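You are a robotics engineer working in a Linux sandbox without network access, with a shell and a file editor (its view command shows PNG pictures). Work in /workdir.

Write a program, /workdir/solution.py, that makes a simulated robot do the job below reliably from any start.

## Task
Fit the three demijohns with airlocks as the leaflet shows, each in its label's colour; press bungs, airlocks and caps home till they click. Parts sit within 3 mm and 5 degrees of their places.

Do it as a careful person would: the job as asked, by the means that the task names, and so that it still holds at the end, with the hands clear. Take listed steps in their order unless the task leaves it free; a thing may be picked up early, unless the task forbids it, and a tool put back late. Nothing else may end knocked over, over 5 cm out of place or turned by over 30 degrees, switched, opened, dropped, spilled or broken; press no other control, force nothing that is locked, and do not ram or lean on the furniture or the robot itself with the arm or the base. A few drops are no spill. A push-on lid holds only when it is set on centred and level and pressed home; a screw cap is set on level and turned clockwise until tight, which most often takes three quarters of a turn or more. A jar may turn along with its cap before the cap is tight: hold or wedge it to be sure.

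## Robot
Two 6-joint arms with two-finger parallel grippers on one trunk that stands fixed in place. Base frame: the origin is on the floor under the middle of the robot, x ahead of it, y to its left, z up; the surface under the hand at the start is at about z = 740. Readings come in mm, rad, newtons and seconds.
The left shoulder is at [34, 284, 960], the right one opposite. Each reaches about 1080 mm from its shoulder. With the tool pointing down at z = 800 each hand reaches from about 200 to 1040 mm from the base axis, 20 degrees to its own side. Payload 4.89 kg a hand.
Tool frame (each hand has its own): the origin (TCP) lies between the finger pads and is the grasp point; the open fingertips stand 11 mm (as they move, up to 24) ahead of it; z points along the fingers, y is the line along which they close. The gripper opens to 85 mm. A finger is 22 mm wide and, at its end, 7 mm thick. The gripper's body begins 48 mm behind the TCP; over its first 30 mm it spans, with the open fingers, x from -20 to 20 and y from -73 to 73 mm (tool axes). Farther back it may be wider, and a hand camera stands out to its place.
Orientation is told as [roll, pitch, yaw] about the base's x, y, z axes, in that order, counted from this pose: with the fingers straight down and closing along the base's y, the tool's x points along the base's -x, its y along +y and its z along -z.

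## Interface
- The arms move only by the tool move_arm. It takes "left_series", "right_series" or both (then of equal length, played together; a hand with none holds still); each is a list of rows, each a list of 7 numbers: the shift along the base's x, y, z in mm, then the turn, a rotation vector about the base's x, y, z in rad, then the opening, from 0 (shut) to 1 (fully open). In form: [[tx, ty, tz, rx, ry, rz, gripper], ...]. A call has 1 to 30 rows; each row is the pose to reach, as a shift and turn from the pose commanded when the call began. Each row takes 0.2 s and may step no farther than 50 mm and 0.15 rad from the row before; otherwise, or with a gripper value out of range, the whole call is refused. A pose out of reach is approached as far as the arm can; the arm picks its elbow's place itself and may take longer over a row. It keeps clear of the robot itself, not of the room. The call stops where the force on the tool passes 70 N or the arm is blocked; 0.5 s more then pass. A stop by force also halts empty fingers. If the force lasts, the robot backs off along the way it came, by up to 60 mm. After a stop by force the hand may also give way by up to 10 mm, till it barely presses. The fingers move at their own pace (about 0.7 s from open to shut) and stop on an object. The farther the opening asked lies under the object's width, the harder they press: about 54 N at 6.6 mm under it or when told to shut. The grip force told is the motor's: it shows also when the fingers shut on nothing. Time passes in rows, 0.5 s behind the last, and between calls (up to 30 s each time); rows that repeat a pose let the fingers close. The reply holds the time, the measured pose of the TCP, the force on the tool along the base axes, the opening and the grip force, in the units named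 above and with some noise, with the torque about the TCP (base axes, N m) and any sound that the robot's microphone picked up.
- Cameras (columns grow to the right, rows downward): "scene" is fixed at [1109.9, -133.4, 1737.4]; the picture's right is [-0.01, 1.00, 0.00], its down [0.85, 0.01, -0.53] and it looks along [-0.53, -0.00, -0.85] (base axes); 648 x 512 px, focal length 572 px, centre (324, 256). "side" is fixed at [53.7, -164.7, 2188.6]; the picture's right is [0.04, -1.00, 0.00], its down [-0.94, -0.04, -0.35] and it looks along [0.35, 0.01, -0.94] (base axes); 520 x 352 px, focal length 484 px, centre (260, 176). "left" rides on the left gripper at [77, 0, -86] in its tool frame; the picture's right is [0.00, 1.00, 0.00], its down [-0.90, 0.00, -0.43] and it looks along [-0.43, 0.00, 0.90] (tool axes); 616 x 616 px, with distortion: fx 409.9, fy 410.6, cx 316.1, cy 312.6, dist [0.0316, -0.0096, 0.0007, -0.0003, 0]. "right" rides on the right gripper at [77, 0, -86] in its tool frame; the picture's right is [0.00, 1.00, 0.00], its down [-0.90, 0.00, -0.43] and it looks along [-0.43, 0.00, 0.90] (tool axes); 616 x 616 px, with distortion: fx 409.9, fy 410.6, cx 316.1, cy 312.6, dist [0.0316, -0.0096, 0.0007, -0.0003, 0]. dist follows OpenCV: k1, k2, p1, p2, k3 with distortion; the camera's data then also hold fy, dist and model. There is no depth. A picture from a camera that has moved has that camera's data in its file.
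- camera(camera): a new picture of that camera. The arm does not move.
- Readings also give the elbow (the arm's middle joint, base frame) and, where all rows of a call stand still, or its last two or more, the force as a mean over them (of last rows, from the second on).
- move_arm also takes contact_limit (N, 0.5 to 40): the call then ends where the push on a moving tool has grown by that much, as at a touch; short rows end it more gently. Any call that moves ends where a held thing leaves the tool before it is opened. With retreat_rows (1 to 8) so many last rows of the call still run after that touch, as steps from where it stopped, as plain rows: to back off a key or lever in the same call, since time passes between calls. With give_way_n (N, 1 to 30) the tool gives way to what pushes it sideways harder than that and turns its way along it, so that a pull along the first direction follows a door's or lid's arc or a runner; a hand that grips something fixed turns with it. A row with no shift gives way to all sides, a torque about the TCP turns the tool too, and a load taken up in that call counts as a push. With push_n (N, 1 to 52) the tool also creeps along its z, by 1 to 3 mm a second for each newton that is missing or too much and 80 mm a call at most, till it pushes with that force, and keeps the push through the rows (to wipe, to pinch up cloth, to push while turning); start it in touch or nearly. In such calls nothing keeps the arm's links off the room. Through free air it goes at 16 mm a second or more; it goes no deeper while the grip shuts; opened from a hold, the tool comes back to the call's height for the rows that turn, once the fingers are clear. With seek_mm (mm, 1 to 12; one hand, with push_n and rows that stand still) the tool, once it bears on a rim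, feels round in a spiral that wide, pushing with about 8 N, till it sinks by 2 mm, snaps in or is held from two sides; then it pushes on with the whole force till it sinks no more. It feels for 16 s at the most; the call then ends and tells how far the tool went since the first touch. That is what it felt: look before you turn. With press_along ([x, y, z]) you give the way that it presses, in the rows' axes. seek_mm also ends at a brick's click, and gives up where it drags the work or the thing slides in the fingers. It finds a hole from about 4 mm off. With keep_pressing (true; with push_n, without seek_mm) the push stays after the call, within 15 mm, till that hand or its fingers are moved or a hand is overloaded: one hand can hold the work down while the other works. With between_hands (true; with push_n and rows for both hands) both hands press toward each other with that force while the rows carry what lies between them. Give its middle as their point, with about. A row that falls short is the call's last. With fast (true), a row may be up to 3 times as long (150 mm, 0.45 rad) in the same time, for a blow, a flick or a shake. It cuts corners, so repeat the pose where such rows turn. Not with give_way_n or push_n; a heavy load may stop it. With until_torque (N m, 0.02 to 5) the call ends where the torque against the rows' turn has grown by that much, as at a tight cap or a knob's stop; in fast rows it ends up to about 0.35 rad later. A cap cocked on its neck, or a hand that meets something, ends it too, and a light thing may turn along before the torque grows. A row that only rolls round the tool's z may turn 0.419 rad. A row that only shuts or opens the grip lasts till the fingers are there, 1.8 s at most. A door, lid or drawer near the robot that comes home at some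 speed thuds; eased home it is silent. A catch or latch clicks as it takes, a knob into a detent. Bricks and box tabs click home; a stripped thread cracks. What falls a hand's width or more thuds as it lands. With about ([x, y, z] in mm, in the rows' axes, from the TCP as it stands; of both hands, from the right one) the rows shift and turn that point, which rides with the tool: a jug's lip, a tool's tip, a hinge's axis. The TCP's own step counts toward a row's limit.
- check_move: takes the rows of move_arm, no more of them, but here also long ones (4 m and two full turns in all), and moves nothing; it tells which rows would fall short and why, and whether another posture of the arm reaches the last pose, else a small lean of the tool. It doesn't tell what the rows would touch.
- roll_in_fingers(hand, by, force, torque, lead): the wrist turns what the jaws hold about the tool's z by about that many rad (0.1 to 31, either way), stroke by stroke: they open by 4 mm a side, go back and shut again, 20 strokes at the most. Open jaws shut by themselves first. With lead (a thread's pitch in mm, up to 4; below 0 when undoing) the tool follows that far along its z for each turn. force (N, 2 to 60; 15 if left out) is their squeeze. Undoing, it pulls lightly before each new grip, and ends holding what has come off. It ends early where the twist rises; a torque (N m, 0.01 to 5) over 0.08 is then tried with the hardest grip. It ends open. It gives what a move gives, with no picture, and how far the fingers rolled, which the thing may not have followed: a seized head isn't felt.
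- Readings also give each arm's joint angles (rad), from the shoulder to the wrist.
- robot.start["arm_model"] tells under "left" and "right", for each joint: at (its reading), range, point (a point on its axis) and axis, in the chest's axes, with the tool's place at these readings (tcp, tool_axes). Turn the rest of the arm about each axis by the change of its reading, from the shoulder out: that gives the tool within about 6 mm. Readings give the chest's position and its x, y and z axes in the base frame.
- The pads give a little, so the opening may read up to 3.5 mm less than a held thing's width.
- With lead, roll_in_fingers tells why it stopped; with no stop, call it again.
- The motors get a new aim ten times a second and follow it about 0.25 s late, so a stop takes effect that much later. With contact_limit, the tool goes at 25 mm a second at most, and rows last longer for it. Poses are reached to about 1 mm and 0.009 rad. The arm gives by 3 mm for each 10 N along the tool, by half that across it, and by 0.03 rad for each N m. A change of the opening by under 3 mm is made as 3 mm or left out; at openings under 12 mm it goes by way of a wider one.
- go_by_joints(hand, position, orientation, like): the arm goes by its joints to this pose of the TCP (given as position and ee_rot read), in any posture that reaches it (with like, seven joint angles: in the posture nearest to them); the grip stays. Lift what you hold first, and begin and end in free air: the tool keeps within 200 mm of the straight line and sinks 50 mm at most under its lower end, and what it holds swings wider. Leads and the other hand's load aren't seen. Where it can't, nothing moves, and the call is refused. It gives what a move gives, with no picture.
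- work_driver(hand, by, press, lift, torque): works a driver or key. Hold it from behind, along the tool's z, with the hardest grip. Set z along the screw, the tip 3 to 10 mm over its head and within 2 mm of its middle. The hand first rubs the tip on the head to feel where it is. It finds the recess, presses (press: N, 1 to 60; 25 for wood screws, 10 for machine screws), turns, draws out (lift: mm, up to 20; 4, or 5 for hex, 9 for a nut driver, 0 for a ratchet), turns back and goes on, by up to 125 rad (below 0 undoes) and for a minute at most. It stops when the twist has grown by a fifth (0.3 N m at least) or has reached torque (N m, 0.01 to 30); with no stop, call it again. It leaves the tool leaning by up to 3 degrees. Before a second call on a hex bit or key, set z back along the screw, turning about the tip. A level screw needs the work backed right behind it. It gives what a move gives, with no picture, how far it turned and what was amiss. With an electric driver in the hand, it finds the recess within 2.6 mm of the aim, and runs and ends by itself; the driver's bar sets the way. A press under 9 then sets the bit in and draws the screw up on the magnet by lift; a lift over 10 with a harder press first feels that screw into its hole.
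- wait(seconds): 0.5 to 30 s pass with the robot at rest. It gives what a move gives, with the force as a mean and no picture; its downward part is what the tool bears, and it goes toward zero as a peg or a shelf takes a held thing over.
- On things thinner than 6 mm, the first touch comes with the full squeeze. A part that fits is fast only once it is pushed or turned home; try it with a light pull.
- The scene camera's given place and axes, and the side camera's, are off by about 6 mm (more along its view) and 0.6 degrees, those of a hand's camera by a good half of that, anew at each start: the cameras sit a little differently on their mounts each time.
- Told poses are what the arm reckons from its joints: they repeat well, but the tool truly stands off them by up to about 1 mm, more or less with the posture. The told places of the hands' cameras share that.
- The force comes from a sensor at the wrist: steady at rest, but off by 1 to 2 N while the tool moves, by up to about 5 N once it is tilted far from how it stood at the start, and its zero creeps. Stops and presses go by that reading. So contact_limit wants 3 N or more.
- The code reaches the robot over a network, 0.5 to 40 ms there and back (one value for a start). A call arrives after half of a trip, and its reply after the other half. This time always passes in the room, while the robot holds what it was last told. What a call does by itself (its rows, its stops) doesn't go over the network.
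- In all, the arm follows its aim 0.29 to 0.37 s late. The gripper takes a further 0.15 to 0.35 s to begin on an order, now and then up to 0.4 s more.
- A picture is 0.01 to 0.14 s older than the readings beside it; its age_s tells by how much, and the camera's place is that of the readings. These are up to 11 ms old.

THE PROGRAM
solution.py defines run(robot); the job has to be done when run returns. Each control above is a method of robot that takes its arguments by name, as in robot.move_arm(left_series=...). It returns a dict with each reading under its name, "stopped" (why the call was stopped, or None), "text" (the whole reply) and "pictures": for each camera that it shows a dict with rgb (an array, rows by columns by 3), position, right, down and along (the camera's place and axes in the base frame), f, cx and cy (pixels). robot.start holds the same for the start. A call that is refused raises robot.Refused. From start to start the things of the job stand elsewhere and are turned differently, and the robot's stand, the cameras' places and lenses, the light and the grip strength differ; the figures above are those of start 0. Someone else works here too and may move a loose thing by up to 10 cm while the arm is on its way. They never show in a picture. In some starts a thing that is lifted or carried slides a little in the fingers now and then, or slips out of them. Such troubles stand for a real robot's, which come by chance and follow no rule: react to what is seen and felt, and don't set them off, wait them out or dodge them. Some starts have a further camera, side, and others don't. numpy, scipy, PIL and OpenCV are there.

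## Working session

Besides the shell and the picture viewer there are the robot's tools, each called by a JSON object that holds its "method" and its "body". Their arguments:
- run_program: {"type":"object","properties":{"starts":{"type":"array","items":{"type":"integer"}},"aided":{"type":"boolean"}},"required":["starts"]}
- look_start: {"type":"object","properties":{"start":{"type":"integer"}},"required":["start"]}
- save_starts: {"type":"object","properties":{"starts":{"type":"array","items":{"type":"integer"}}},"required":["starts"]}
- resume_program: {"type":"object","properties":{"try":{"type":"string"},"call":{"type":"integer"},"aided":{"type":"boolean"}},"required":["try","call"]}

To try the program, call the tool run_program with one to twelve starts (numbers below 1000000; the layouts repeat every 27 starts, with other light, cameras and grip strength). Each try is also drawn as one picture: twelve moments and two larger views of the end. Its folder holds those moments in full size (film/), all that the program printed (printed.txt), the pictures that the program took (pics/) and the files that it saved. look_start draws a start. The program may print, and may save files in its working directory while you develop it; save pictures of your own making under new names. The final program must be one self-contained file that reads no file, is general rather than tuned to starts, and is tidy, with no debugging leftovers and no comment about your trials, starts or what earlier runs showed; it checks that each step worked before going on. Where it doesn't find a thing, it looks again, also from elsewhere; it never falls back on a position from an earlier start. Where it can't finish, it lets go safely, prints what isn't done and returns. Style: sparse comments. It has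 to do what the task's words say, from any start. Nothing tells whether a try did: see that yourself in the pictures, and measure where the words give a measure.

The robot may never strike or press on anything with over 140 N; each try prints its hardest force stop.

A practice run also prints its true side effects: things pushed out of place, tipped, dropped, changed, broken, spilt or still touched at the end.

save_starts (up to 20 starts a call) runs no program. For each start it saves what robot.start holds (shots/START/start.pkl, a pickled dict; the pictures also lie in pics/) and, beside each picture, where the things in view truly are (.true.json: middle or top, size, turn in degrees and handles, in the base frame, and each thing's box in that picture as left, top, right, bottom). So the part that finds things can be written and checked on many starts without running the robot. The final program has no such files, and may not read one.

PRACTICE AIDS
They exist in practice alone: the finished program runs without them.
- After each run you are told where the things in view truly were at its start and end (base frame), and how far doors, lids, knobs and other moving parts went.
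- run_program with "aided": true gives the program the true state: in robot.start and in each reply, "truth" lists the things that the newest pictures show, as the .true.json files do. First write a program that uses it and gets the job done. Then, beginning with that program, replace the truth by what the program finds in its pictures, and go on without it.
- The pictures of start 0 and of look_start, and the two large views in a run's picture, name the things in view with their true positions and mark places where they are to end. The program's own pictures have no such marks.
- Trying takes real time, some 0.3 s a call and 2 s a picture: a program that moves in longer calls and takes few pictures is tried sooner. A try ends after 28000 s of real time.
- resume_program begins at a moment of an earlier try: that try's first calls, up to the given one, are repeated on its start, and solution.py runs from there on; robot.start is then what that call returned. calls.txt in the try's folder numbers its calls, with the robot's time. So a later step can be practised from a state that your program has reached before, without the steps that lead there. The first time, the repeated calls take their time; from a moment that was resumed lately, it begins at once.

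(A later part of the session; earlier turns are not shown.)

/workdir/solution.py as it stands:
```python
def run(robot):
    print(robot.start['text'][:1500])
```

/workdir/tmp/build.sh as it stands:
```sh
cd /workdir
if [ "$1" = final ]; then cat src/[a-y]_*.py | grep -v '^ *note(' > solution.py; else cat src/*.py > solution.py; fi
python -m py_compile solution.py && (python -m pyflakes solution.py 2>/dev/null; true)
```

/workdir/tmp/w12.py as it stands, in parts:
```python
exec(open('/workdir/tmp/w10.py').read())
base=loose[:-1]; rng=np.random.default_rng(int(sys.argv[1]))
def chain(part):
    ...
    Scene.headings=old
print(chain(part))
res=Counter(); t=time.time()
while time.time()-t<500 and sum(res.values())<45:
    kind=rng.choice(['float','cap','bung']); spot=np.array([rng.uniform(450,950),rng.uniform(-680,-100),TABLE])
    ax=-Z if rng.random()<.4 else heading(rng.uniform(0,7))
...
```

```bash
cd /workdir && cat src/e_job.py | tail -n +331; cat tmp/w10.py
```

```text
                if way:
                    return way
            raise Setback(f'no place to lay the {seat} down')

        way = self.arrive(plan)
        note('lay', way)
        if hand.creep([way.places[1], way.places[2] + Z * 6]):
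            raise Setback('something is in the way on the table')
        hand.creep([way.places[2] - Z * 2], step=2, limit=4)
        self.scene.loose.append(replace(hand.load.resting_at(hand.load.centre), score=SURE))
        hand.held = None
        hand.open_to(way.opening)
        self.withdraw(way)
        self.look(hand)

    def shift(self, part):
        """Moves a part to an open spot."""
        seat = self.scene.stand.seat(part.kind, COLOURS[1] if part.kind == 'float' else part.colour)
        way = self.take(part, seat, to_fit=False)
        self.lay_down(way.hand, seat, way.then)

    def clear_the_back(self):
        """Brings forward the parts that the growing stacks would put out of reach."""
        scene, staying = self.scene, []

        def pending():
            return [part for part in scene.loose
                    if part.kind != 'collar' and scene.stand.hull().distance(part.centre) < 200
                    and all(norm(part.centre - centre) > 10 for centre in staying)]

        def step():
            if self.busy.held:
                return self.let_go()
            part = pending()[0]
            if not scene.stays_free(part):
                note('back', part)
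                with suppress(Blocked):
                    return self.shift(part)
            staying.append(part.centre)

        self.persist(step, lambda: not pending() and not self.busy.held)

    def make_room(self, part):
        """Moves the nearest neighbour of a part away, or forgets the part so that it is looked for afresh."""
        for other in sorted(self.scene.loose, key=lambda p: norm(p.centre - part.centre)):
            if 1 < norm(other.centre - part.centre) < 120:
                with suppress(Blocked):
                    return self.shift(other)
        self.scene.loose = [other for other in self.scene.loose if not other.overlaps(part)]
        raise Setback(f'there is no free grasp of the {part}')

    def nudge(self, part):
        """Pushes a part that can't be taken as it lies a little way off, if there is a way to do so."""
        scene, way = self.scene, self.scene.way_to_nudge(part)
        if way:
            note('nudge', part, way.places, way.axes[:, 2])
            self.travel(way.hand, way.places[0], way.axes, 0)
            if not way.hand.creep(way.places[1:3]):
                way.hand.creep(way.places[3:], step=10, limit=10)
            scene.loose.remove(part)
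            scene.strays.add(str(part))
            raise Setback(f'the {part} had to be pushed aside')

    def let_go(self):
        """Sets down what is held; tells whether the hand is empty."""
        hand = self.busy
        return self.persist(lambda: self.lay_down(hand, hand.load), lambda: not hand.held)

    # ------------------------------------------------------------ fitting

    def aim(self, hand, kind, colour):
        """Looks at the held part and its seat; gives the tool's pose with the part home."""
        picture = hand.picture()
        self.check_hold(picture)
        load = hand.held.carried_to(picture.tool_place, picture.tool_axes)
        stand = self.scene.stand
        if kind == 'cap':    # it may hide most of its own stack
            fit = track_stand(picture, stand, stand.centre, load.solids())
        else:
            motions = [twist(X * 5), twist(Y * 5)] + [twist(Z * 2.5)] * (kind == 'airlock')
            fit = fit_edges(picture, replace(stand, focus=colour), stand.centre, motions, load.solids())
        note('mouth', picture, fit)
        if fit.support < (0.25 if self.confirmed else 0.4):
            raise Astray(f'the {colour} demijohn is not where it was')
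        tilt = np.cross(load.axis, Z)
        axes = turn(tilt * (norm(tilt) > 0.025)) @ picture.tool_axes
        return fit.thing.seat(kind, colour).centre - axes @ hand.held.centre, axes

    def insert(self, hand, kind, colour):
        scene, shape = self.scene, KINDS[kind]
        opening = 2 * shape.radius + 10

        def plan():
            seat = scene.stand.seat(kind, colour)
            way = fit_for_seat(hand.held) and scene.way_to_seat(hand, hand.held, seat, opening)
            if not way:
                raise Awkward()
            return way

        way = self.arrive(plan)
        note('seat', way)
        if hand.creep(way.places[1:2]):
            raise Setback(f'something is in the way over the {colour} demijohn')
        if not any(self.engage(hand, kind, colour, insist) for insist in (False, False, True, True)):
            raise Setback(f'the {hand.held} does not go in')
        scene.stand = scene.stand.with_parts([(colour, kind)])
        self.confirmed = False
        hand.held = None
        hand.open_to(opening)
        self.withdraw(way)
        if hand.clicked if shape.pushes else is_seated(hand.picture(), scene.stand, kind, colour):
            self.done.add((colour, kind))

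    def engage(self, hand, kind, colour, insist):
        """Lowers the held part onto its seat and pushes it; lifts it again unless it has gone in."""
        shape = KINDS[kind]
        home, axes = self.aim(hand, kind, colour)
        if norm((home - hand.place)[:2]) > 3 or norm(turn_between(hand.axes, axes)) > 0.06:
            hand.settle(home + Z * shape.poised, axes)
            home, axes = self.aim(hand, kind, colour)
        hand.settle(home + Z * (shape.poised - 3), axes)
        note('aimed', hand, home)
        hand.clicked = False
        if not hand.creep([home - Z * 5], axes, step=2.5, limit=4) and not hand.clicked:
            raise Astray(f'the {hand.held} finds no seat')

        def height():
            return 0 if hand.clicked else hand.place[2] - home[2]

        note('descended', hand, hand.place[2] - home[2])
        if shape.entered < height() < shape.travel + 4:
            hand.push_down([15 if shape.pushes else 8], seek_mm=4)
            note('felt', hand, hand.place[2] - home[2])
        if shape.pushes and height() < (shape.travel + 4 if insist else shape.entered):
            hand.push_down(shape.pushes)
            note('pushed', hand, hand.place[2] - home[2])
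        if height() < shape.proud:
            return True
        hand.glide([home + Z * shape.poised], axes, step=5)
        return False

    def hover_over(self, kind, colour):
        def plan():
            way = self.scene.way_to_press(self.scene.stand.seat(kind, colour), self.busy)
            if not way:
                raise Setback(f'no way to the {colour} {kind}')
            return way

        return self.arrive(plan)

    def stands_straight(self, colour):
        """Looks whether a finished stack has its cap over the middle of its demijohn."""
        try:
            self.hover_over('cap', colour)
        except MISHAPS as setback:
            self.recover(setback)
            return False
        stand = self.scene.stand
        stacks = [solid for c, kind in stand.fitted for solid in stand.seat(kind, c).solids()]
        bare = track_stand(self.latest, replace(stand, fitted=frozenset()), stand.centre, stacks, 2.0)
        seat = bare.thing.seat('cap', colour)
        fit = fit_edges(self.latest, seat, seat.centre, [twist(X * 6), twist(Y * 6)])
        note('straight', self.latest, fit, bare, seat)
        return fit.support > 0.4 and norm(fit.thing.centre - seat.centre) < 2

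    def confirm(self, kind, colour):
        """Looks whether a part is on its seat, and presses it home with the fingertips if it is to click."""
        scene = self.scene
        way = self.hover_over(kind, colour)
        hand, seat = way.hand, scene.stand.seat(kind, colour)
        if seat.shape.pushes:
            hand.clicked = False
            if hand.creep(way.places[1:2]):
                raise Setback(f'something is in the way over the {colour} demijohn')
            there = hand.creep([way.places[2] - Z * 4], step=3, limit=4)
            note('touched', hand, there, hand.place[2] - way.places[2][2])
            if there:
                hand.push_down([20, 32, 43, 52])
            home = hand.clicked or there and hand.place[2] - way.places[2][2] < 2.5
            note('pressed', hand, hand.place[2] - way.places[2][2])
        else:
            there = home = is_seated(hand.picture(), scene.stand, kind, colour)
        if home:
            self.done.add((colour, kind))
        elif not there:
            scene.stand = scene.stand.without(kind, colour)
        if seat.shape.pushes:
            self.withdraw(way)
        if not home:
            raise Setback(f'the {seat} is not home')

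    def fetch(self, kind, colour):
        """Gets the part for a seat into a hand, by way of the table where one grasp won't do."""
        scene = self.scene
        seat = scene.stand.seat(kind, colour)
        if all(part.score < SURE for part in self.candidates(seat)):
            self.seek(str(seat))
        parts = self.candidates(seat)
        if not parts:    # it may have fallen onto its seat
            scene.stand = scene.stand.with_parts([(colour, kind)])
            raise Setback(f'the {seat} is not on the table')
        part = min(parts, key=lambda p: (-min(p.score, SURE), norm(p.centre - seat.centre)))
        if sum(norm(part.centre - place) < 25 for place in self.tried) > 2:
            self.tried.clear()
            self.nudge(part)
        self.tried.append(part.centre)
        try:
            way = self.take(part, seat)
        except Blocked as blocked:
            return self.make_room(*blocked.args)
        if way.then != 'fit':
            self.lay_down(way.hand, seat, way.then)

    def advance(self, kind, colour):
        """Takes the next step towards having this part fitted."""
        seat = self.scene.stand.seat(kind, colour)
        hand = self.busy
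        if hand.held and str(hand.held) != str(seat):
            self.let_go()
        elif hand.held:
            try:
                self.insert(hand, kind, colour)
            except Awkward:
                self.lay_down(hand, seat)
        elif (colour, kind) in self.scene.stand.fitted:
            self.confirm(kind, colour)
        else:
            self.fetch(kind, colour)

    def recover(self, setback):
        print(f'Trying again: {setback}')
        hand, scene = self.busy, self.scene
        fallen = None if hand.grips() or not hand.held else hand.load
        if fallen:
            self.last_place[str(fallen)] = fallen.centre
            scene.strays.add(str(fallen))
            hand.held = None
        elif self.last_way:
            scene.shunned.append(self.last_way)
        self.last_way = None
        with suppress(*MISHAPS):
            self.back_off(hand)
            if isinstance(setback, Astray):
                self.locate_stand(hand)
            else:
                self.look(hand)
            if fallen:
                self.seek(str(fallen))

    def persist(self, step, finished):
        """Repeats a step till the work is finished; tells whether it is."""
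        setbacks = 0
        for _ in range(4 * self.TRIES):
            if finished() or setbacks == self.TRIES:
                break
            try:
                step()
            except MISHAPS as setback:
                setbacks += 1
                self.recover(setback)
        return finished()

    def complete(self, kind, colour):
        note('step', kind, colour)
        self.scene.shunned.clear()
        self.tried.clear()
        self.done.discard((colour, kind))
        return self.persist(lambda: self.advance(kind, colour), lambda: (colour, kind) in self.done)

    def work(self):
        if not self.persist(self.survey, lambda: self.album is None):
            return
        colours = self.scene.stand.colours
        for kind in STEPS:
            if kind in ('collar', 'airlock'):
                self.clear_the_back()
            colours = [colour for colour in colours if self.complete(kind, colour)]
        for _ in range(2):
            leaning_stacks = [colour for colour in colours if not self.stands_straight(colour)]
            colours = [colour for colour in leaning_stacks if self.complete('cap', colour)]

    def finish(self):
        hand = self.busy
        if not self.let_go():
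            with suppress(Setback):
                hand.creep([np.append(hand.place[:2], TABLE)], limit=4)
            with suppress(Setback):
                hand.held = None
                hand.open_to(WIDEST)
        for hand in self.hands:
            with suppress(Setback):
                self.back_off(hand)
                self.park(hand)
        left = [f'{colour} {kind}' for kind in STEPS for colour in COLOURS if (colour, kind) not in self.done]
        print('Not done: ' + ', '.join(left) if left else 'All three demijohns are fitted.')


def run(robot):
    job = Job(robot)
    job.work()
    job.finish()
exec(open('/workdir/tmp/lib.py').read())
def note(*a): pass
class H: pass
room,loose,stand,strays,hs=pickle.load(open('/workdir/tmp/w9.pkl','rb'))
hands=[]
for (p,a,pk,arm),side in zip(hs,('right','left')):
    h=Hand.__new__(Hand); h.place,h.axes,h.parked,h.arm,h.side=p,a,pk,arm,side; hands.append(h)
sc=Scene(hands); sc.room,sc.loose,sc.stand,sc.strays=room,loose,stand,strays
part=loose[-1]; seat=stand.seat('float','red'); shape=part.shape
```

```bash
cd /workdir && cat src/d_scene.py | head -c 29500
```

```text
# ---------------------------------------------------------------- what stands where

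class Room:
    """A map of the table: where it is bare, and what stands on it besides the things of the job.

    Walls rise at its far and right edges. The leaflet leans back, wooden things are low, and
    whatever else is not seen to be bare counts as tall.
    """
    STEP = 5.0
    ELBOW_ROOM = 540.0    # no wall is nearer to the robot's side than this

    def __init__(self):
        self.cells = table_grid(np.arange(250, 1450, self.STEP), np.arange(-1100, 850, self.STEP))
        self.bare = np.zeros(self.cells.shape[:2], bool)
        self.vacant = self.bare.copy()    # bare, or hidden by a thing of the job
        self.votes = np.zeros(self.bare.shape + (3,), np.float32)
        self.leaflet = []    # the part of the table that it hides, as a flat solid
        self.outermost = 0.0    # the least y at which a part has been seen; the right wall stands beyond that

    def take_in(self, picture, stand, parts, screens):
        clear = picture.clear_of(screens)
        solids = [s for part in parts for s in part.solids()]
        self.outermost = min([self.outermost] + [s.corners()[:, 1].min() - 3 for s in solids])
        covered = picture.silhouette(solids, 8)
        votes = [mask & ~covered for mask in (clear, picture.masks['wood'], picture.masks['white'])]
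        layers = np.dstack([picture.table, *votes]) & clear[..., None]
        pixels, near = picture.project(self.cells), norm(self.cells - picture.eye) < 780
        seen = sample(layers.astype(np.float32), pixels) * near[..., None]
        self.bare |= seen[..., 0] > 0.5
        if stand:
            self.bare |= stand.hull().distance(self.cells) < 20
        self.vacant |= self.bare | near & (sample((covered & clear).astype(np.float32), pixels) > 0.5)
        self.votes += seen[..., 1:]
        self.outline()

    def outline(self):
        rows, columns = (np.flatnonzero(counts >= share * counts.max())
                         for counts, share in ((self.bare.sum(1), 0.2), (self.bare.sum(0), 0.4)))
        self.far = self.cells[rows[-1], 0, 0] - 10
        self.right = min(self.cells[0, columns[0], 1] + 5, -self.ELBOW_ROOM)
        on_table = np.zeros_like(self.bare)
        on_table[rows[0]:rows[-1], columns[0]:columns[-1]] = True
        taken = on_table & ~morph(self.vacant, cv2.MORPH_CLOSE, 2)
        wood, white = (self.votes[..., i] > 0.45 * self.votes[..., 0] for i in (1, 2))
        wood, white = wood & on_table & ~self.bare, white & taken
        wood = morph(morph(wood, cv2.MORPH_CLOSE, 2), cv2.MORPH_OPEN, 2)
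        labels, count = ndimage.label(morph(morph(white, cv2.MORPH_CLOSE, 5), cv2.MORPH_OPEN, 4))
        leaflet = np.maximum.accumulate(labels == 1 + np.argmax(np.bincount(labels.ravel(), minlength=2)[1:]))
        self.leaflet_front = self.cells[leaflet, 0].min(initial=self.far)
        if count:
            middle, size, angle = cv2.minAreaRect(self.cells[leaflet, :2].astype(np.float32))
            self.leaflet = [Box(np.append(middle, TABLE), turn(Z * np.radians(angle)), np.append(size, 0) / 2 + 2)]
        tall = morph(taken & ~wood & ~leaflet, cv2.MORPH_OPEN, 4)
        self.fields = np.dstack([cv2.distanceTransform((~mask).astype(np.uint8), cv2.DIST_L2, 5).clip(0, 1e3) - 0.5
                                 for mask in (wood, leaflet, tall, taken | wood | ~on_table)]) * self.STEP

    def lookup(self, points):
        index = np.clip(np.rint((points[..., :2] - self.cells[0, 0, :2]) / self.STEP).astype(int),
                        0, np.array(self.bare.shape) - 1)
        return self.fields[index[..., 0], index[..., 1]]

    def gap(self, points):
        x, y, height = points[..., 0], points[..., 1], points[..., 2] - TABLE
        over_leaflet = np.maximum((height - 10 - 1.3 * (x - self.leaflet_front)) / 1.64, height - 250)
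        things = np.maximum(self.lookup(points)[..., :3], np.stack([height - 32, over_leaflet, height - 170], -1))
        things = np.maximum(things.min(-1), self.cells[0, 0, 0] - x)
        overhang = np.clip(self.right - self.outermost, 0, np.where(height < 100, 55, 38))
        return np.minimum(things, np.minimum(self.far - x, y - self.right + overhang))


class Way(NamedTuple):
    """A straight-sided approach, from a safe hover down to a goal."""
    hand: Hand
    axes: np.ndarray
    places: list
    opening: float
    held: Part
    then: str = ''    # what a grasp is good for: to 'fit' the part, or to 'stand', 'lay' or 'upend' it on the table


def turned_onto(source, target, steps=24):
    """Tool axes that point a direction of the tool frame along the target, all round it."""
    def frame(axis, side):
        side = unit(side - axis * (side @ axis))
        return np.stack([axis, side, np.cross(axis, side)], 1)
    level = np.cross(Z, target) if abs(target[2]) < 0.9 else Y
    spins = turn(np.outer(np.arange(steps) * 2 * np.pi / steps, target))
    return spins @ frame(target, level) @ frame(source, Y if abs(source[1]) < 0.9 else X).T


def leaning(angle):
    """The axis of a part in the tool frame; at 0 its top points to the wrist."""
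    return np.array([-np.sin(angle), 0.0, -np.cos(angle)])


def pad_reach(width, direction, opening):
    """How far the pads stand out from the TCP in a direction of the tool frame, as they close on that width."""
    tip = fingertip(width)
    return (11 * abs(direction[0]) + (opening / 2 + 7) * abs(direction[1])
            + max(tip * direction[2], (tip - 38) * direction[2]))


def bites(shape, centres, axis):
    """How far within the pads' outline each mm of a part's widest stretch lies, for centres in the tool frame."""
    wide = np.concatenate([np.arange(low + 0.5, high) for outer, _, low, high in shape.tubes
                           if outer > shape.radius - 1])
    x, _, z = centres.T[..., None] + np.outer(axis, wide - shape.length / 2)[:, None]
    return np.minimum(11 - abs(x), 18 - abs(z - fingertip(2 * shape.radius) + 18))


def best_hold(part, axis, opening, floors):
    """The part between the pads, in the tool frame, or None.

    floors are (direction, distance): the pads may not reach farther that way from its middle.
    """
    shape = part.shape
    tip = fingertip(2 * shape.radius)
    centres = table_grid(np.arange(-20.0, 21), tip + np.arange(-24, 30, 0.5)).reshape(-1, 3)[:, [0, 2, 1]] * [1, 0, 1]
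    for direction, distance in floors:
        centres = centres[pad_reach(2 * shape.radius, direction, opening) - centres @ direction <= distance]
    if not len(centres):
        return None
    depths = bites(shape, centres, axis)
    off_centre = 0.04 * abs(centres[:, 0]) + 0.03 * abs(centres[:, 2] - tip + 10)
    best = np.argmax(np.clip(depths / 7, 0, 1).sum(1) - off_centre)
    return replace(part, centre=centres[best], axis=axis) if depths[best].max() > 3.4 else None


def side_holds(part, floor, opening, steps):
    """(tool axes, part in the tool frame) of grasps across a part.

    floor gives, for the part's axis in the tool frame, the limit to the pads where it is set down.
    """
    known = {}
    for lean in np.arange(steps) * 2 * np.pi / steps:
        axis = leaning(lean)
        for axes in turned_onto(axis, part.axis, steps):
            key = (lean, *np.round(axes[2], 2))
            if axes[2, 2] < STEEP and key not in known:
                known[key] = best_hold(part, axis, opening, [(-axes[2], part.centre[2] - TABLE - 1.5), floor(axis)])
            if known.get(key):
                yield axes, known[key]


def end_holds(part, opening, steps):
    """(tool axes, part in the tool frame) of grasps by the ends, for a part that has rolled against something."""
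    tip = fingertip(part.shape.length)
    for axis, offset in itertools.product((Y, -Y), (0, -6, 6)):
        for axes in turned_onto(axis, part.axis, steps):
            down = -axes[2]
            if axes[2, 2] < STEEP:
                spare = part.centre[2] - TABLE - 1.5 + offset * down[0] - pad_reach(part.shape.length, down, opening)
                depth = min(tip + spare / down[2], 12)
                if depth > 3.4:
                    yield axes, replace(part, centre=np.array([offset, 0, tip - depth]), axis=axis)


def skew(held):
    """How far a part is turned in the fingers from the way it is best fitted."""
    return angle_between(held.axis, leaning(np.radians(75) if held.kind == 'airlock' else 0))


def fit_for_seat(held):
    """Whether a part lies in the fingers so that it can be fitted."""
    shape = held.shape
    reach = pad_reach(held.width, -held.axis, 0) + held.centre @ held.axis + shape.length / 2
    return reach < shape.depth + 4 and skew(held) < 0.6


class Scene:
    """Keeps track of all things, and finds collision-free ways among them."""
    WIDE, CLOSE = 18.0, 3.0    # least clearance when travelling and when creeping
    WARY = 100.0               # the stand is loose, so travel keeps this much farther from its sides
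    SAG = 18.0                 # the arm sinks by up to this much as it pushes a part home

    def __init__(self, hands):
        self.hands = hands
        self.room = Room()
        self.stand = None
        self.loose = []
        self.strays = set()  # names of parts that have fallen or were not as expected
        self.shunned = []    # ways that have ended in a setback

    def wanted(self):
        fitted = self.stand.fitted if self.stand else ()
        kinds = {c: [k for k in STEPS if k != 'float' and (c, k) not in fitted] for c in COLOURS}
        return {**kinds, 'white': ['float']}

    def take_in(self, picture, load=None):
        screens = (self.stand.solids() if self.stand else []) + (load.solids() if load else [])
        wanted = self.wanted()
        self.loose = [part for part in self.loose if part.kind in wanted[part.colour]]
        leaflet = self.room.leaflet if self.strays else []
        found = picture.parts[:] = find_parts(picture, screens + leaflet, wanted, self.loose, self.strays)
        kept = []
        for old in self.loose:
            rivals = [new for new in found if new.overlaps(old) or old.overlaps(new)]
            others = [s for part in self.loose + found if norm(part.centre - old.centre) > 30 for s in part.solids()]
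            share = colour_share(picture, old, screens + others)
            if share is not None and share < 0.15 or any(new.score > old.score - 0.08 for new in rivals):
                continue
            kept.append(old)
            found = [new for new in found if new not in rivals]
        self.loose = kept + found
        if picture.eye[2] > TABLE + 200 and picture.table.mean() > 0.05:
            self.room.take_in(picture, self.stand, found, screens)

    def gap(self, points, ignore=None, wary=False):
        """Distance of points from everything but the table top and the robot."""
        result = self.room.gap(points)
        if self.stand:
            distance = self.stand.hull(self.WARY * wary).distance(points)
            near = distance < 70
            if near.any() and not wary:
                distance[near] = np.min([s.distance(points[near]) for s in self.stand.solids()], axis=0)
            result = np.minimum(result, distance)
        low = points[..., 2] < TABLE + 110
        if low.any():
            cloud, distance = points[low], result[low]
            bounds = Box((cloud.max(0) + cloud.min(0)) / 2, np.eye(3), np.ptp(cloud, axis=0) / 2)
            for part in self.loose:
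                if part is not ignore and bounds.distance(part.centre) < 110:
                    for solid in part.solids()[:3]:
                        distance = np.minimum(distance, solid.distance(cloud))
            result[low] = distance
        return result

    def clearance(self, hand, places, axes, opening, held=None, ignore=None, wary=False, at_seat=False):
        """The least gap round the arm and what it holds, for each pose; below 0 out of reach."""
        axes = np.broadcast_to(axes, (len(places), 3, 3))
        posture, ok = hand.arm.inverse(places, axes)
        result = np.full(len(places), -1e3)
        if not ok.any():
            return result
        places, axes, balls, radii = hand.arm.forward(posture[ok])
        fingertips, body = gripper_points(round(opening), 22.0 if wary else 10.0)
        balls = balls - Z * self.SAG * at_seat
        cloud = [body] + [fingertips] * (not at_seat) + [s.corners()[::2] for s in (held.solids() if held else [])]
        points = np.concatenate([balls, places[:, None] + np.concatenate(cloud) @ np.swapaxes(axes, 1, 2)], 1)
        over_table = points[..., 2] - TABLE
        if not wary:
            over_table[:, len(radii) + len(body):] = np.inf
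        gaps = np.minimum(self.gap(points, ignore, wary), over_table)
        gaps[:, :len(radii)] -= radii
        result[ok] = np.minimum(gaps.min(1), self.apart(hand, posture[ok]) - self.WIDE)
        return result

    def other(self, hand):
        return self.hands[1 - self.hands.index(hand)]

    def apart(self, hand, postures):
        """The gap to the other arm where that is parked, for each posture."""
        def balls(arm, posture):
            place, frame, centres, radii = arm.forward(posture)
            gripper = (place - 55 * frame[..., 2])[..., None, :]
            return np.concatenate([centres[..., ::2, :], gripper], -2), np.append(radii[::2] + 10, 110)
        ours, radii = balls(hand.arm, postures)
        theirs, _ = balls(self.other(hand).arm, self.other(hand).parked)
        return (norm(ours[:, :, None] - theirs) - radii[:, None] - radii).min((1, 2))

    def route(self, hand, place, axes, opening):
        """Poses that take the hand to a pose through free air."""
        def between(a, b, step, spin):
            for count in itertools.count(max(1, int(abs(b - a).max() / spin))):
                places, frames = hand.arm.forward(np.linspace(a, b, count + 1))[:2]
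                if (norm(np.diff(places, axis=0)).max() < step
                        and norm(turn_between(frames[:-1], frames[1:])).max() < spin):
                    return places[1:], frames[1:]

        def clearance(places, frames):
            return self.clearance(hand, places, frames, opening, hand.held, wary=True)

        start, goal = hand.posture, hand.arm.inverse(place, axes)[0]
        places, frames = hand.arm.forward(np.linspace(start, goal, 3))[:2]
        vias = [(p + Z * rise - back * unit((p - hand.arm.base) * [1, 1, 0]), f) for p, f in zip(places, frames)
                for rise in (0, 60, 130, 220) for back in (0, 110, 240) if rise or back]
        places, frames = (np.array(column) for column in zip(*vias))
        free = clearance(places, frames) > self.WIDE
        nodes = np.vstack([start, goal, hand.arm.inverse(places[free], frames[free])[0]])
        spots = hand.arm.forward(nodes)[0]
        costs = 4 + norm(spots[:, None] - spots) / 45 + abs(nodes[:, None] - nodes).max(-1) / 0.24
        at_start = clearance(hand.place[None], hand.axes[None])[0]
        checked = set()
        while True:
            length, before = dijkstra(costs, indices=0, return_predecessors=True)
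            if not np.isfinite(length[1]):
                raise Setback(f'no free way for the {hand.side} hand')
            chain = [1]
            while chain[0]:
                chain.insert(0, before[chain[0]])
            for a, b in zip(chain, chain[1:]):
                least = self.WIDE - 3 if a else np.clip(at_start - 2, 0, self.WIDE - 3)
                if (a, b) not in checked and clearance(*between(nodes[a], nodes[b], 25, 0.13)).min() < least:
                    costs[a, b] = np.inf
                    break
                checked.add((a, b))
            else:
                poses = []
                for a, b in zip(chain, chain[1:]):
                    poses += zip(*between(nodes[a], nodes[b], 44, 0.13))
                    poses += poses[-1:]
                return poses

    def side_exits(self, hand, place):
        """Directions along the row, for a place behind the stand from which the arm may not reach up."""
        depth, row = self.stand.axes.T[:2]
        if place[2] > TABLE + 110 or (place - self.stand.centre) @ depth < Stand.BOARD[0]:
            return []
        row = row * np.sign((hand.arm.base - place) @ row)
        return [unit(row + 0.5 * Z), unit(row + 0.15 * Z), unit(row + 0.3 * Z - 0.25 * depth)]

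    def way_down(self, hand, place, axes, opening, held, rise, run, ignore=None, at_seat=False):
        """A way to a place: it ends with a drop by rise, after a straight run of about that length or more."""
        knee = place + Z * rise
        drop = np.linspace(place, knee, 4)
        if self.clearance(hand, drop, axes, opening, ignore=ignore, at_seat=at_seat).min() < self.CLOSE:
            return None
        back = -axes[:, 2]
        for direction in [back] + [unit(back + Z), Z] * bool(back[2] < 0.99) + self.side_exits(hand, place):
            lengths = np.arange(10.0, 480 - 140 * direction[2], 10)
            places = knee + np.outer(lengths, direction)
            safe = np.flatnonzero(self.clearance(hand, places, axes, opening, held, wary=True) > self.WIDE)
            if len(safe):
                end = safe[np.argmin(abs(lengths[safe] - run))]
                if self.clearance(hand, places[:end + 1], axes, opening, held, ignore).min() > self.CLOSE:
                    return Way(hand, axes, [places[end], knee, place], opening, held)
        return None

    def ranked(self, hand, places, frames, opening, ignore=None, at_seat=False, least=CLOSE):
        """The cost of each pose that is free, with its index."""
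        gaps = np.concatenate([self.clearance(hand, places[i:i + 100], frames[i:i + 100], opening,
                                              ignore=ignore, at_seat=at_seat) for i in range(0, len(places), 100)])
        postures = hand.arm.inverse(places, frames)[0]
        costs = (0.2 * np.maximum(18 - gaps, 0) ** 2 + 20 * np.maximum(0.6 - postures[:, 2], 0)
                 + 6 * abs(postures[:, 4]) + 2 * norm(postures - hand.posture)
                 + 3 * (norm(turn_between(hand.axes, frames)) > 0.1))
        failures = np.zeros(len(places))
        for way in self.shunned:
            near = (way.hand is hand) * (norm(places - way.places[-1]) < 40)
            failures += near * (norm(turn_between(way.axes, frames)) < 0.4)
            costs += 6 * near
        costs += 24 * failures
        return sorted((costs[i], i) for i in np.flatnonzero((gaps > least) & (failures < 2)))

    def way_to_seat(self, hand, held, seat, opening, carrying=True):
        frames = turned_onto(held.axis, Z)
        places = seat.centre - frames @ held.centre
        row = self.stand.axes[:, 1]
        options = [(cost - 4 * frames[i, :, 1] @ row, i)
                   for cost, i in self.ranked(hand, places, frames, opening, at_seat=True)]
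        for _, i in sorted(options)[:12]:
            way = self.way_down(hand, places[i], frames[i], opening, held if carrying else None,
                                seat.shape.poised, 50, at_seat=True)
            if way:
                return way._replace(held=held)
        return None

    def way_to_press(self, seat, first):
        """With the fingertips on top of a part, or with their lower corners if the tool must lean."""
        for lean, hand in itertools.product(np.radians([0, 15, -15, 30, -30]), (first, self.other(first))):
            axis = leaning(lean)
            touch = np.array([11 * np.sign(lean), 0, fingertip(PRESSING)])
            centre = touch - axis * (seat.shape.rim - seat.shape.length / 2)
            way = self.way_to_seat(hand, replace(seat, centre=centre, axis=axis), seat, PRESSING, carrying=False)
            if way:
                return way
        return None

    def open_spots(self, hands, origin, ignore):
        """Free places on the table that all these hands reach, best first."""
        spots = self.room.cells[::5, ::5].reshape(-1, 3)
        space = np.minimum(self.gap(spots + Z * 10, ignore), self.room.lookup(spots)[:, 3])
        away = np.array([norm((spots - hand.arm.base)[:, :2]) for hand in hands])
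        merit = (np.minimum(space, 95) + 0.4 * np.minimum(self.stand.hull().distance(spots), 160)
                 - 0.03 * norm(spots - origin) - 0.1 * abs(away - 580).max(0))
        usable = (space > 55) & (away.min(0) > 400) & (away.max(0) < 850) & (spots[:, 1] > self.room.right + 230)
        while usable.any():
            spot = spots[usable][np.argmax(merit[usable])]
            usable &= norm(spots - spot) > 70
            yield spot

    def headings(self, part, spot, fitter, ignore):
        """Directions in which to lay a part; one that is to be stood up needs room for the hand beyond its top."""
        def roomy(axis):
            frames = np.concatenate([turned_onto(leaning(lean), axis, 2) for lean in (-0.95, 0.95)])
            return self.clearance(fitter, np.tile(spot + Z * 45, (4, 1)), frames, 40, ignore=ignore).max() > 10

        outward = bearing(spot - fitter.arm.base)
        level = [heading(outward + a) for a in np.radians([0, 45, -45, 90, -90, 135, -135, 180])]
        return level[:5] if part.kind == 'airlock' else list(filter(roomy, level)) or level

    def way_to_table(self, hand, held, rest, fitter, origin, ignore=None):
        """A way to 'stand', 'lay' or 'upend' a part where the fitting hand can take it."""
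        opening = held.width + 12
        for spot in itertools.islice(self.open_spots({hand, fitter}, origin, ignore), 8):
            goals = self.headings(held, spot, fitter, ignore) if rest == 'lay' else [Z if rest == 'stand' else -Z]
            frames = np.concatenate([turned_onto(held.axis, axis) for axis in goals])
            frames = frames[(frames[:, 2, 2] < -0.45) & (abs(frames[:, 2, 1]) < 0.3)]
            if not len(frames):
                return None
            places = replace(held, axis=goals[0]).resting_at(spot).centre - frames @ held.centre
            pads = [pad_reach(held.width, -axes[2], opening) for axes in frames]
            places[:, 2] = np.maximum(places[:, 2], TABLE + np.array(pads))
            options = [(cost + 40 * abs(frames[i, 2, 1]), i)
                       for cost, i in self.ranked(hand, places, frames, opening, ignore)]
            for _, i in sorted(options)[:4]:
                way = self.way_down(hand, places[i], frames[i], opening, held, 30, 50, ignore)
                if way:
                    return way
        return None

    def fitter(self, seat):
        """The hand that reaches a seat best."""
        return min(self.hands, key=lambda hand: norm((seat.centre - hand.arm.base)[:2]))

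    def grasps(self, part, floor, thorough):
        """Free grasps as (hand, place, axes, opening, held), cheapest first; by the part's ends if floor is None."""
        options = []
        steps, plays, least = (72, (9,), self.CLOSE) if thorough else (24, (14, 9), 7)
        for play in plays:
            opening = (2 * part.shape.radius if floor else part.shape.length) + play
            holds = list(side_holds(part, floor, opening, steps) if floor else end_holds(part, opening, steps))
            if holds:
                frames, helds = (np.array(column) for column in zip(*holds))
                places = np.array([part.centre - axes @ held.centre for axes, held in holds])
                extra = 30 * np.arccos(np.minimum(-frames[:, 2, 2], 1)) + 30 * abs(frames[:, 2, 1]) + 14 - play
                extra += [60 * min(skew(held), 0.6) * (part.kind == 'airlock')
                          + 8 * max(6 - bites(part.shape, held.centre[None], held.axis).max(), 0) for held in helds]
                options += [(cost + extra[i], (hand, places[i], frames[i], opening, helds[i])) for hand in self.hands
                            for cost, i in self.ranked(hand, places, frames, opening, part, least=least)]
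        return [grasp for _, grasp in sorted(options, key=lambda option: option[0])]

    def first_grasp(self, part, floor, onward, thorough):
        """The best way to take a part such that onward(hand, held) finds a way to go on with it."""
        goes_on, tried = {}, Counter()
        for hand, place, axes, opening, held in self.grasps(part, floor, thorough):
            key = (hand, *np.round(held.axis, 2))
            if key not in goes_on:
                goes_on[key] = onward(hand, held)
            if goes_on[key] and tried[key] < 8:
                tried[key] += 1
                way = self.way_down(hand, place, axes, opening, held, 35, 70, part)
                if way or sum(tried.values()) > 60:
                    return way
        return None

    def stays_free(self, part):
        """Whether a part can still be taken with ease once all stacks have their full height."""
        later = copy(self)
        later.stand = self.stand.with_parts(itertools.product(COLOURS, STEPS))
        later.loose = [part]
        floor = part.shape.depth - part.shape.length / 2
        return bool(later.first_grasp(part, lambda axis: (-axis, floor), lambda hand, held: True, False))

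    def way_to_grasp(self, part, seat, to_fit=True):
        """A grasp from which the part can be fitted, else one from which it can be put in a better place."""
        shape = part.shape

        def to_seat(hand, held):
            return fit_for_seat(held) and self.way_to_seat(hand, held, seat, held.width + 10)

        def to_table(rest):
            return lambda hand, held: self.way_to_table(hand, held, rest, self.fitter(seat), part.centre, part)

        in_the_open = self.gap(part.centre[None], part)[0] > 55
        aims = []
        if to_fit and not part.upset:
            aims += [('fit', lambda axis: (-axis, shape.depth - shape.length / 2))]
        if part.kind != 'airlock' and part.axis[2] > -0.7:    # what stands on its head is laid flat first
            aims += [('stand', lambda axis: (-axis, shape.length / 2 - 1.5))]
        if part.kind == 'airlock' or part.upset:
            aims += [('lay', lambda axis: (unit(Z - axis * axis[2]), shape.radius - 1.5))]
        if part.lying:
            aims += [('lay', None)]
        if part.axis[2] < -0.3 and not in_the_open:
            aims += [('upend', lambda axis: (axis, shape.length / 2 - 1.5))]
        tries = list(itertools.product((False, True), aims))
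        if in_the_open:
            tries.sort(key=lambda entry: aims.index(entry[1]))
        for thorough, (then, floor) in tries:
            way = self.first_grasp(part, floor, to_seat if then == 'fit' else to_table(then), thorough)
            if way:
                return way._replace(then=then)
        return None

    def way_to_nudge(self, part):
        """A way for the shut fingers to the side of a part, and on along the table to push it into more room."""
        corners = np.concatenate([tube.corners() for tube in part.solids()]) - part.centre
        frames = np.concatenate([turned_onto(leaning(lean), Z) for lean in np.radians([0, 20, -20, 40, -40])])
        lowest = np.array([pad_reach(0, -axes[2], 0) for axes in frames])
        heights = [4] + [14] * bool(np.ptp(corners[:, 2]) > 20)
        sweeps = [np.outer(np.arange(0, 61, 10), heading(self.stand.yaw + a)) for a in np.arange(24) * np.pi / 12]
        options = [(self.gap(part.centre + sweep, part), sweep) for sweep in sweeps]
        options = sorted((o for o in options if o[0].min() > o[0][0] - 8), key=lambda o: -min(o[0][-1], 80))
        for (_, sweep), hand, height in itertools.product(options, self.hands, heights):
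            course = unit(sweep[-1])
            places = part.centre + ((corners @ course).min() - 18) * course - fingertip(0) * frames[:, :, 2]
            places[:, 2] = TABLE + height + lowest
            for _, i in self.ranked(hand, places, frames, 0)[:40]:
                path = places[i] + np.vstack([sweep, sweep[-1] - np.outer([30, 60], frames[i, :, 2])])
                if self.clearance(hand, path, frames[i], 0, ignore=part).min() > self.CLOSE:
                    way = self.way_down(hand, places[i], frames[i], 0, None, 35, 70)
                    if way:
                        return way._replace(places=way.places + [places[i] + sweep[-1]])
        return None
```

```bash
cd /workdir && export OMP_NUM_THREADS=1 && sed -e "s/^base=loose\[:-1\]; /stand=sc.stand=replace(stand,fitted=frozenset((c,'collar') for c in COLOURS)); base=loose[:-1]; /" -e "s/rng.choice(\['float','cap','bung'\])/'bung'/" -e "s/^print(chain(part))//" -e "s/<500 and/<240 and/" tmp/w12.py > tmp/w13.py && head -5 tmp/lib.py && bash tmp/build.sh && python tmp/w13.py 1
```

```text
import pickle, json, time, sys, glob, os
for f in sorted(glob.glob('/workdir/src/[a-y]_*.py')):
    exec(compile(open(f).read(), f, 'exec'))
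np.set_printoptions(precision=2, suppress=True, linewidth=160)
NAMES={'neck collar':'collar','bung':'bung','airlock':'airlock','dust cap':'cap'}
Counter({'lay stand fit': 25, 'stand fit': 20})
```

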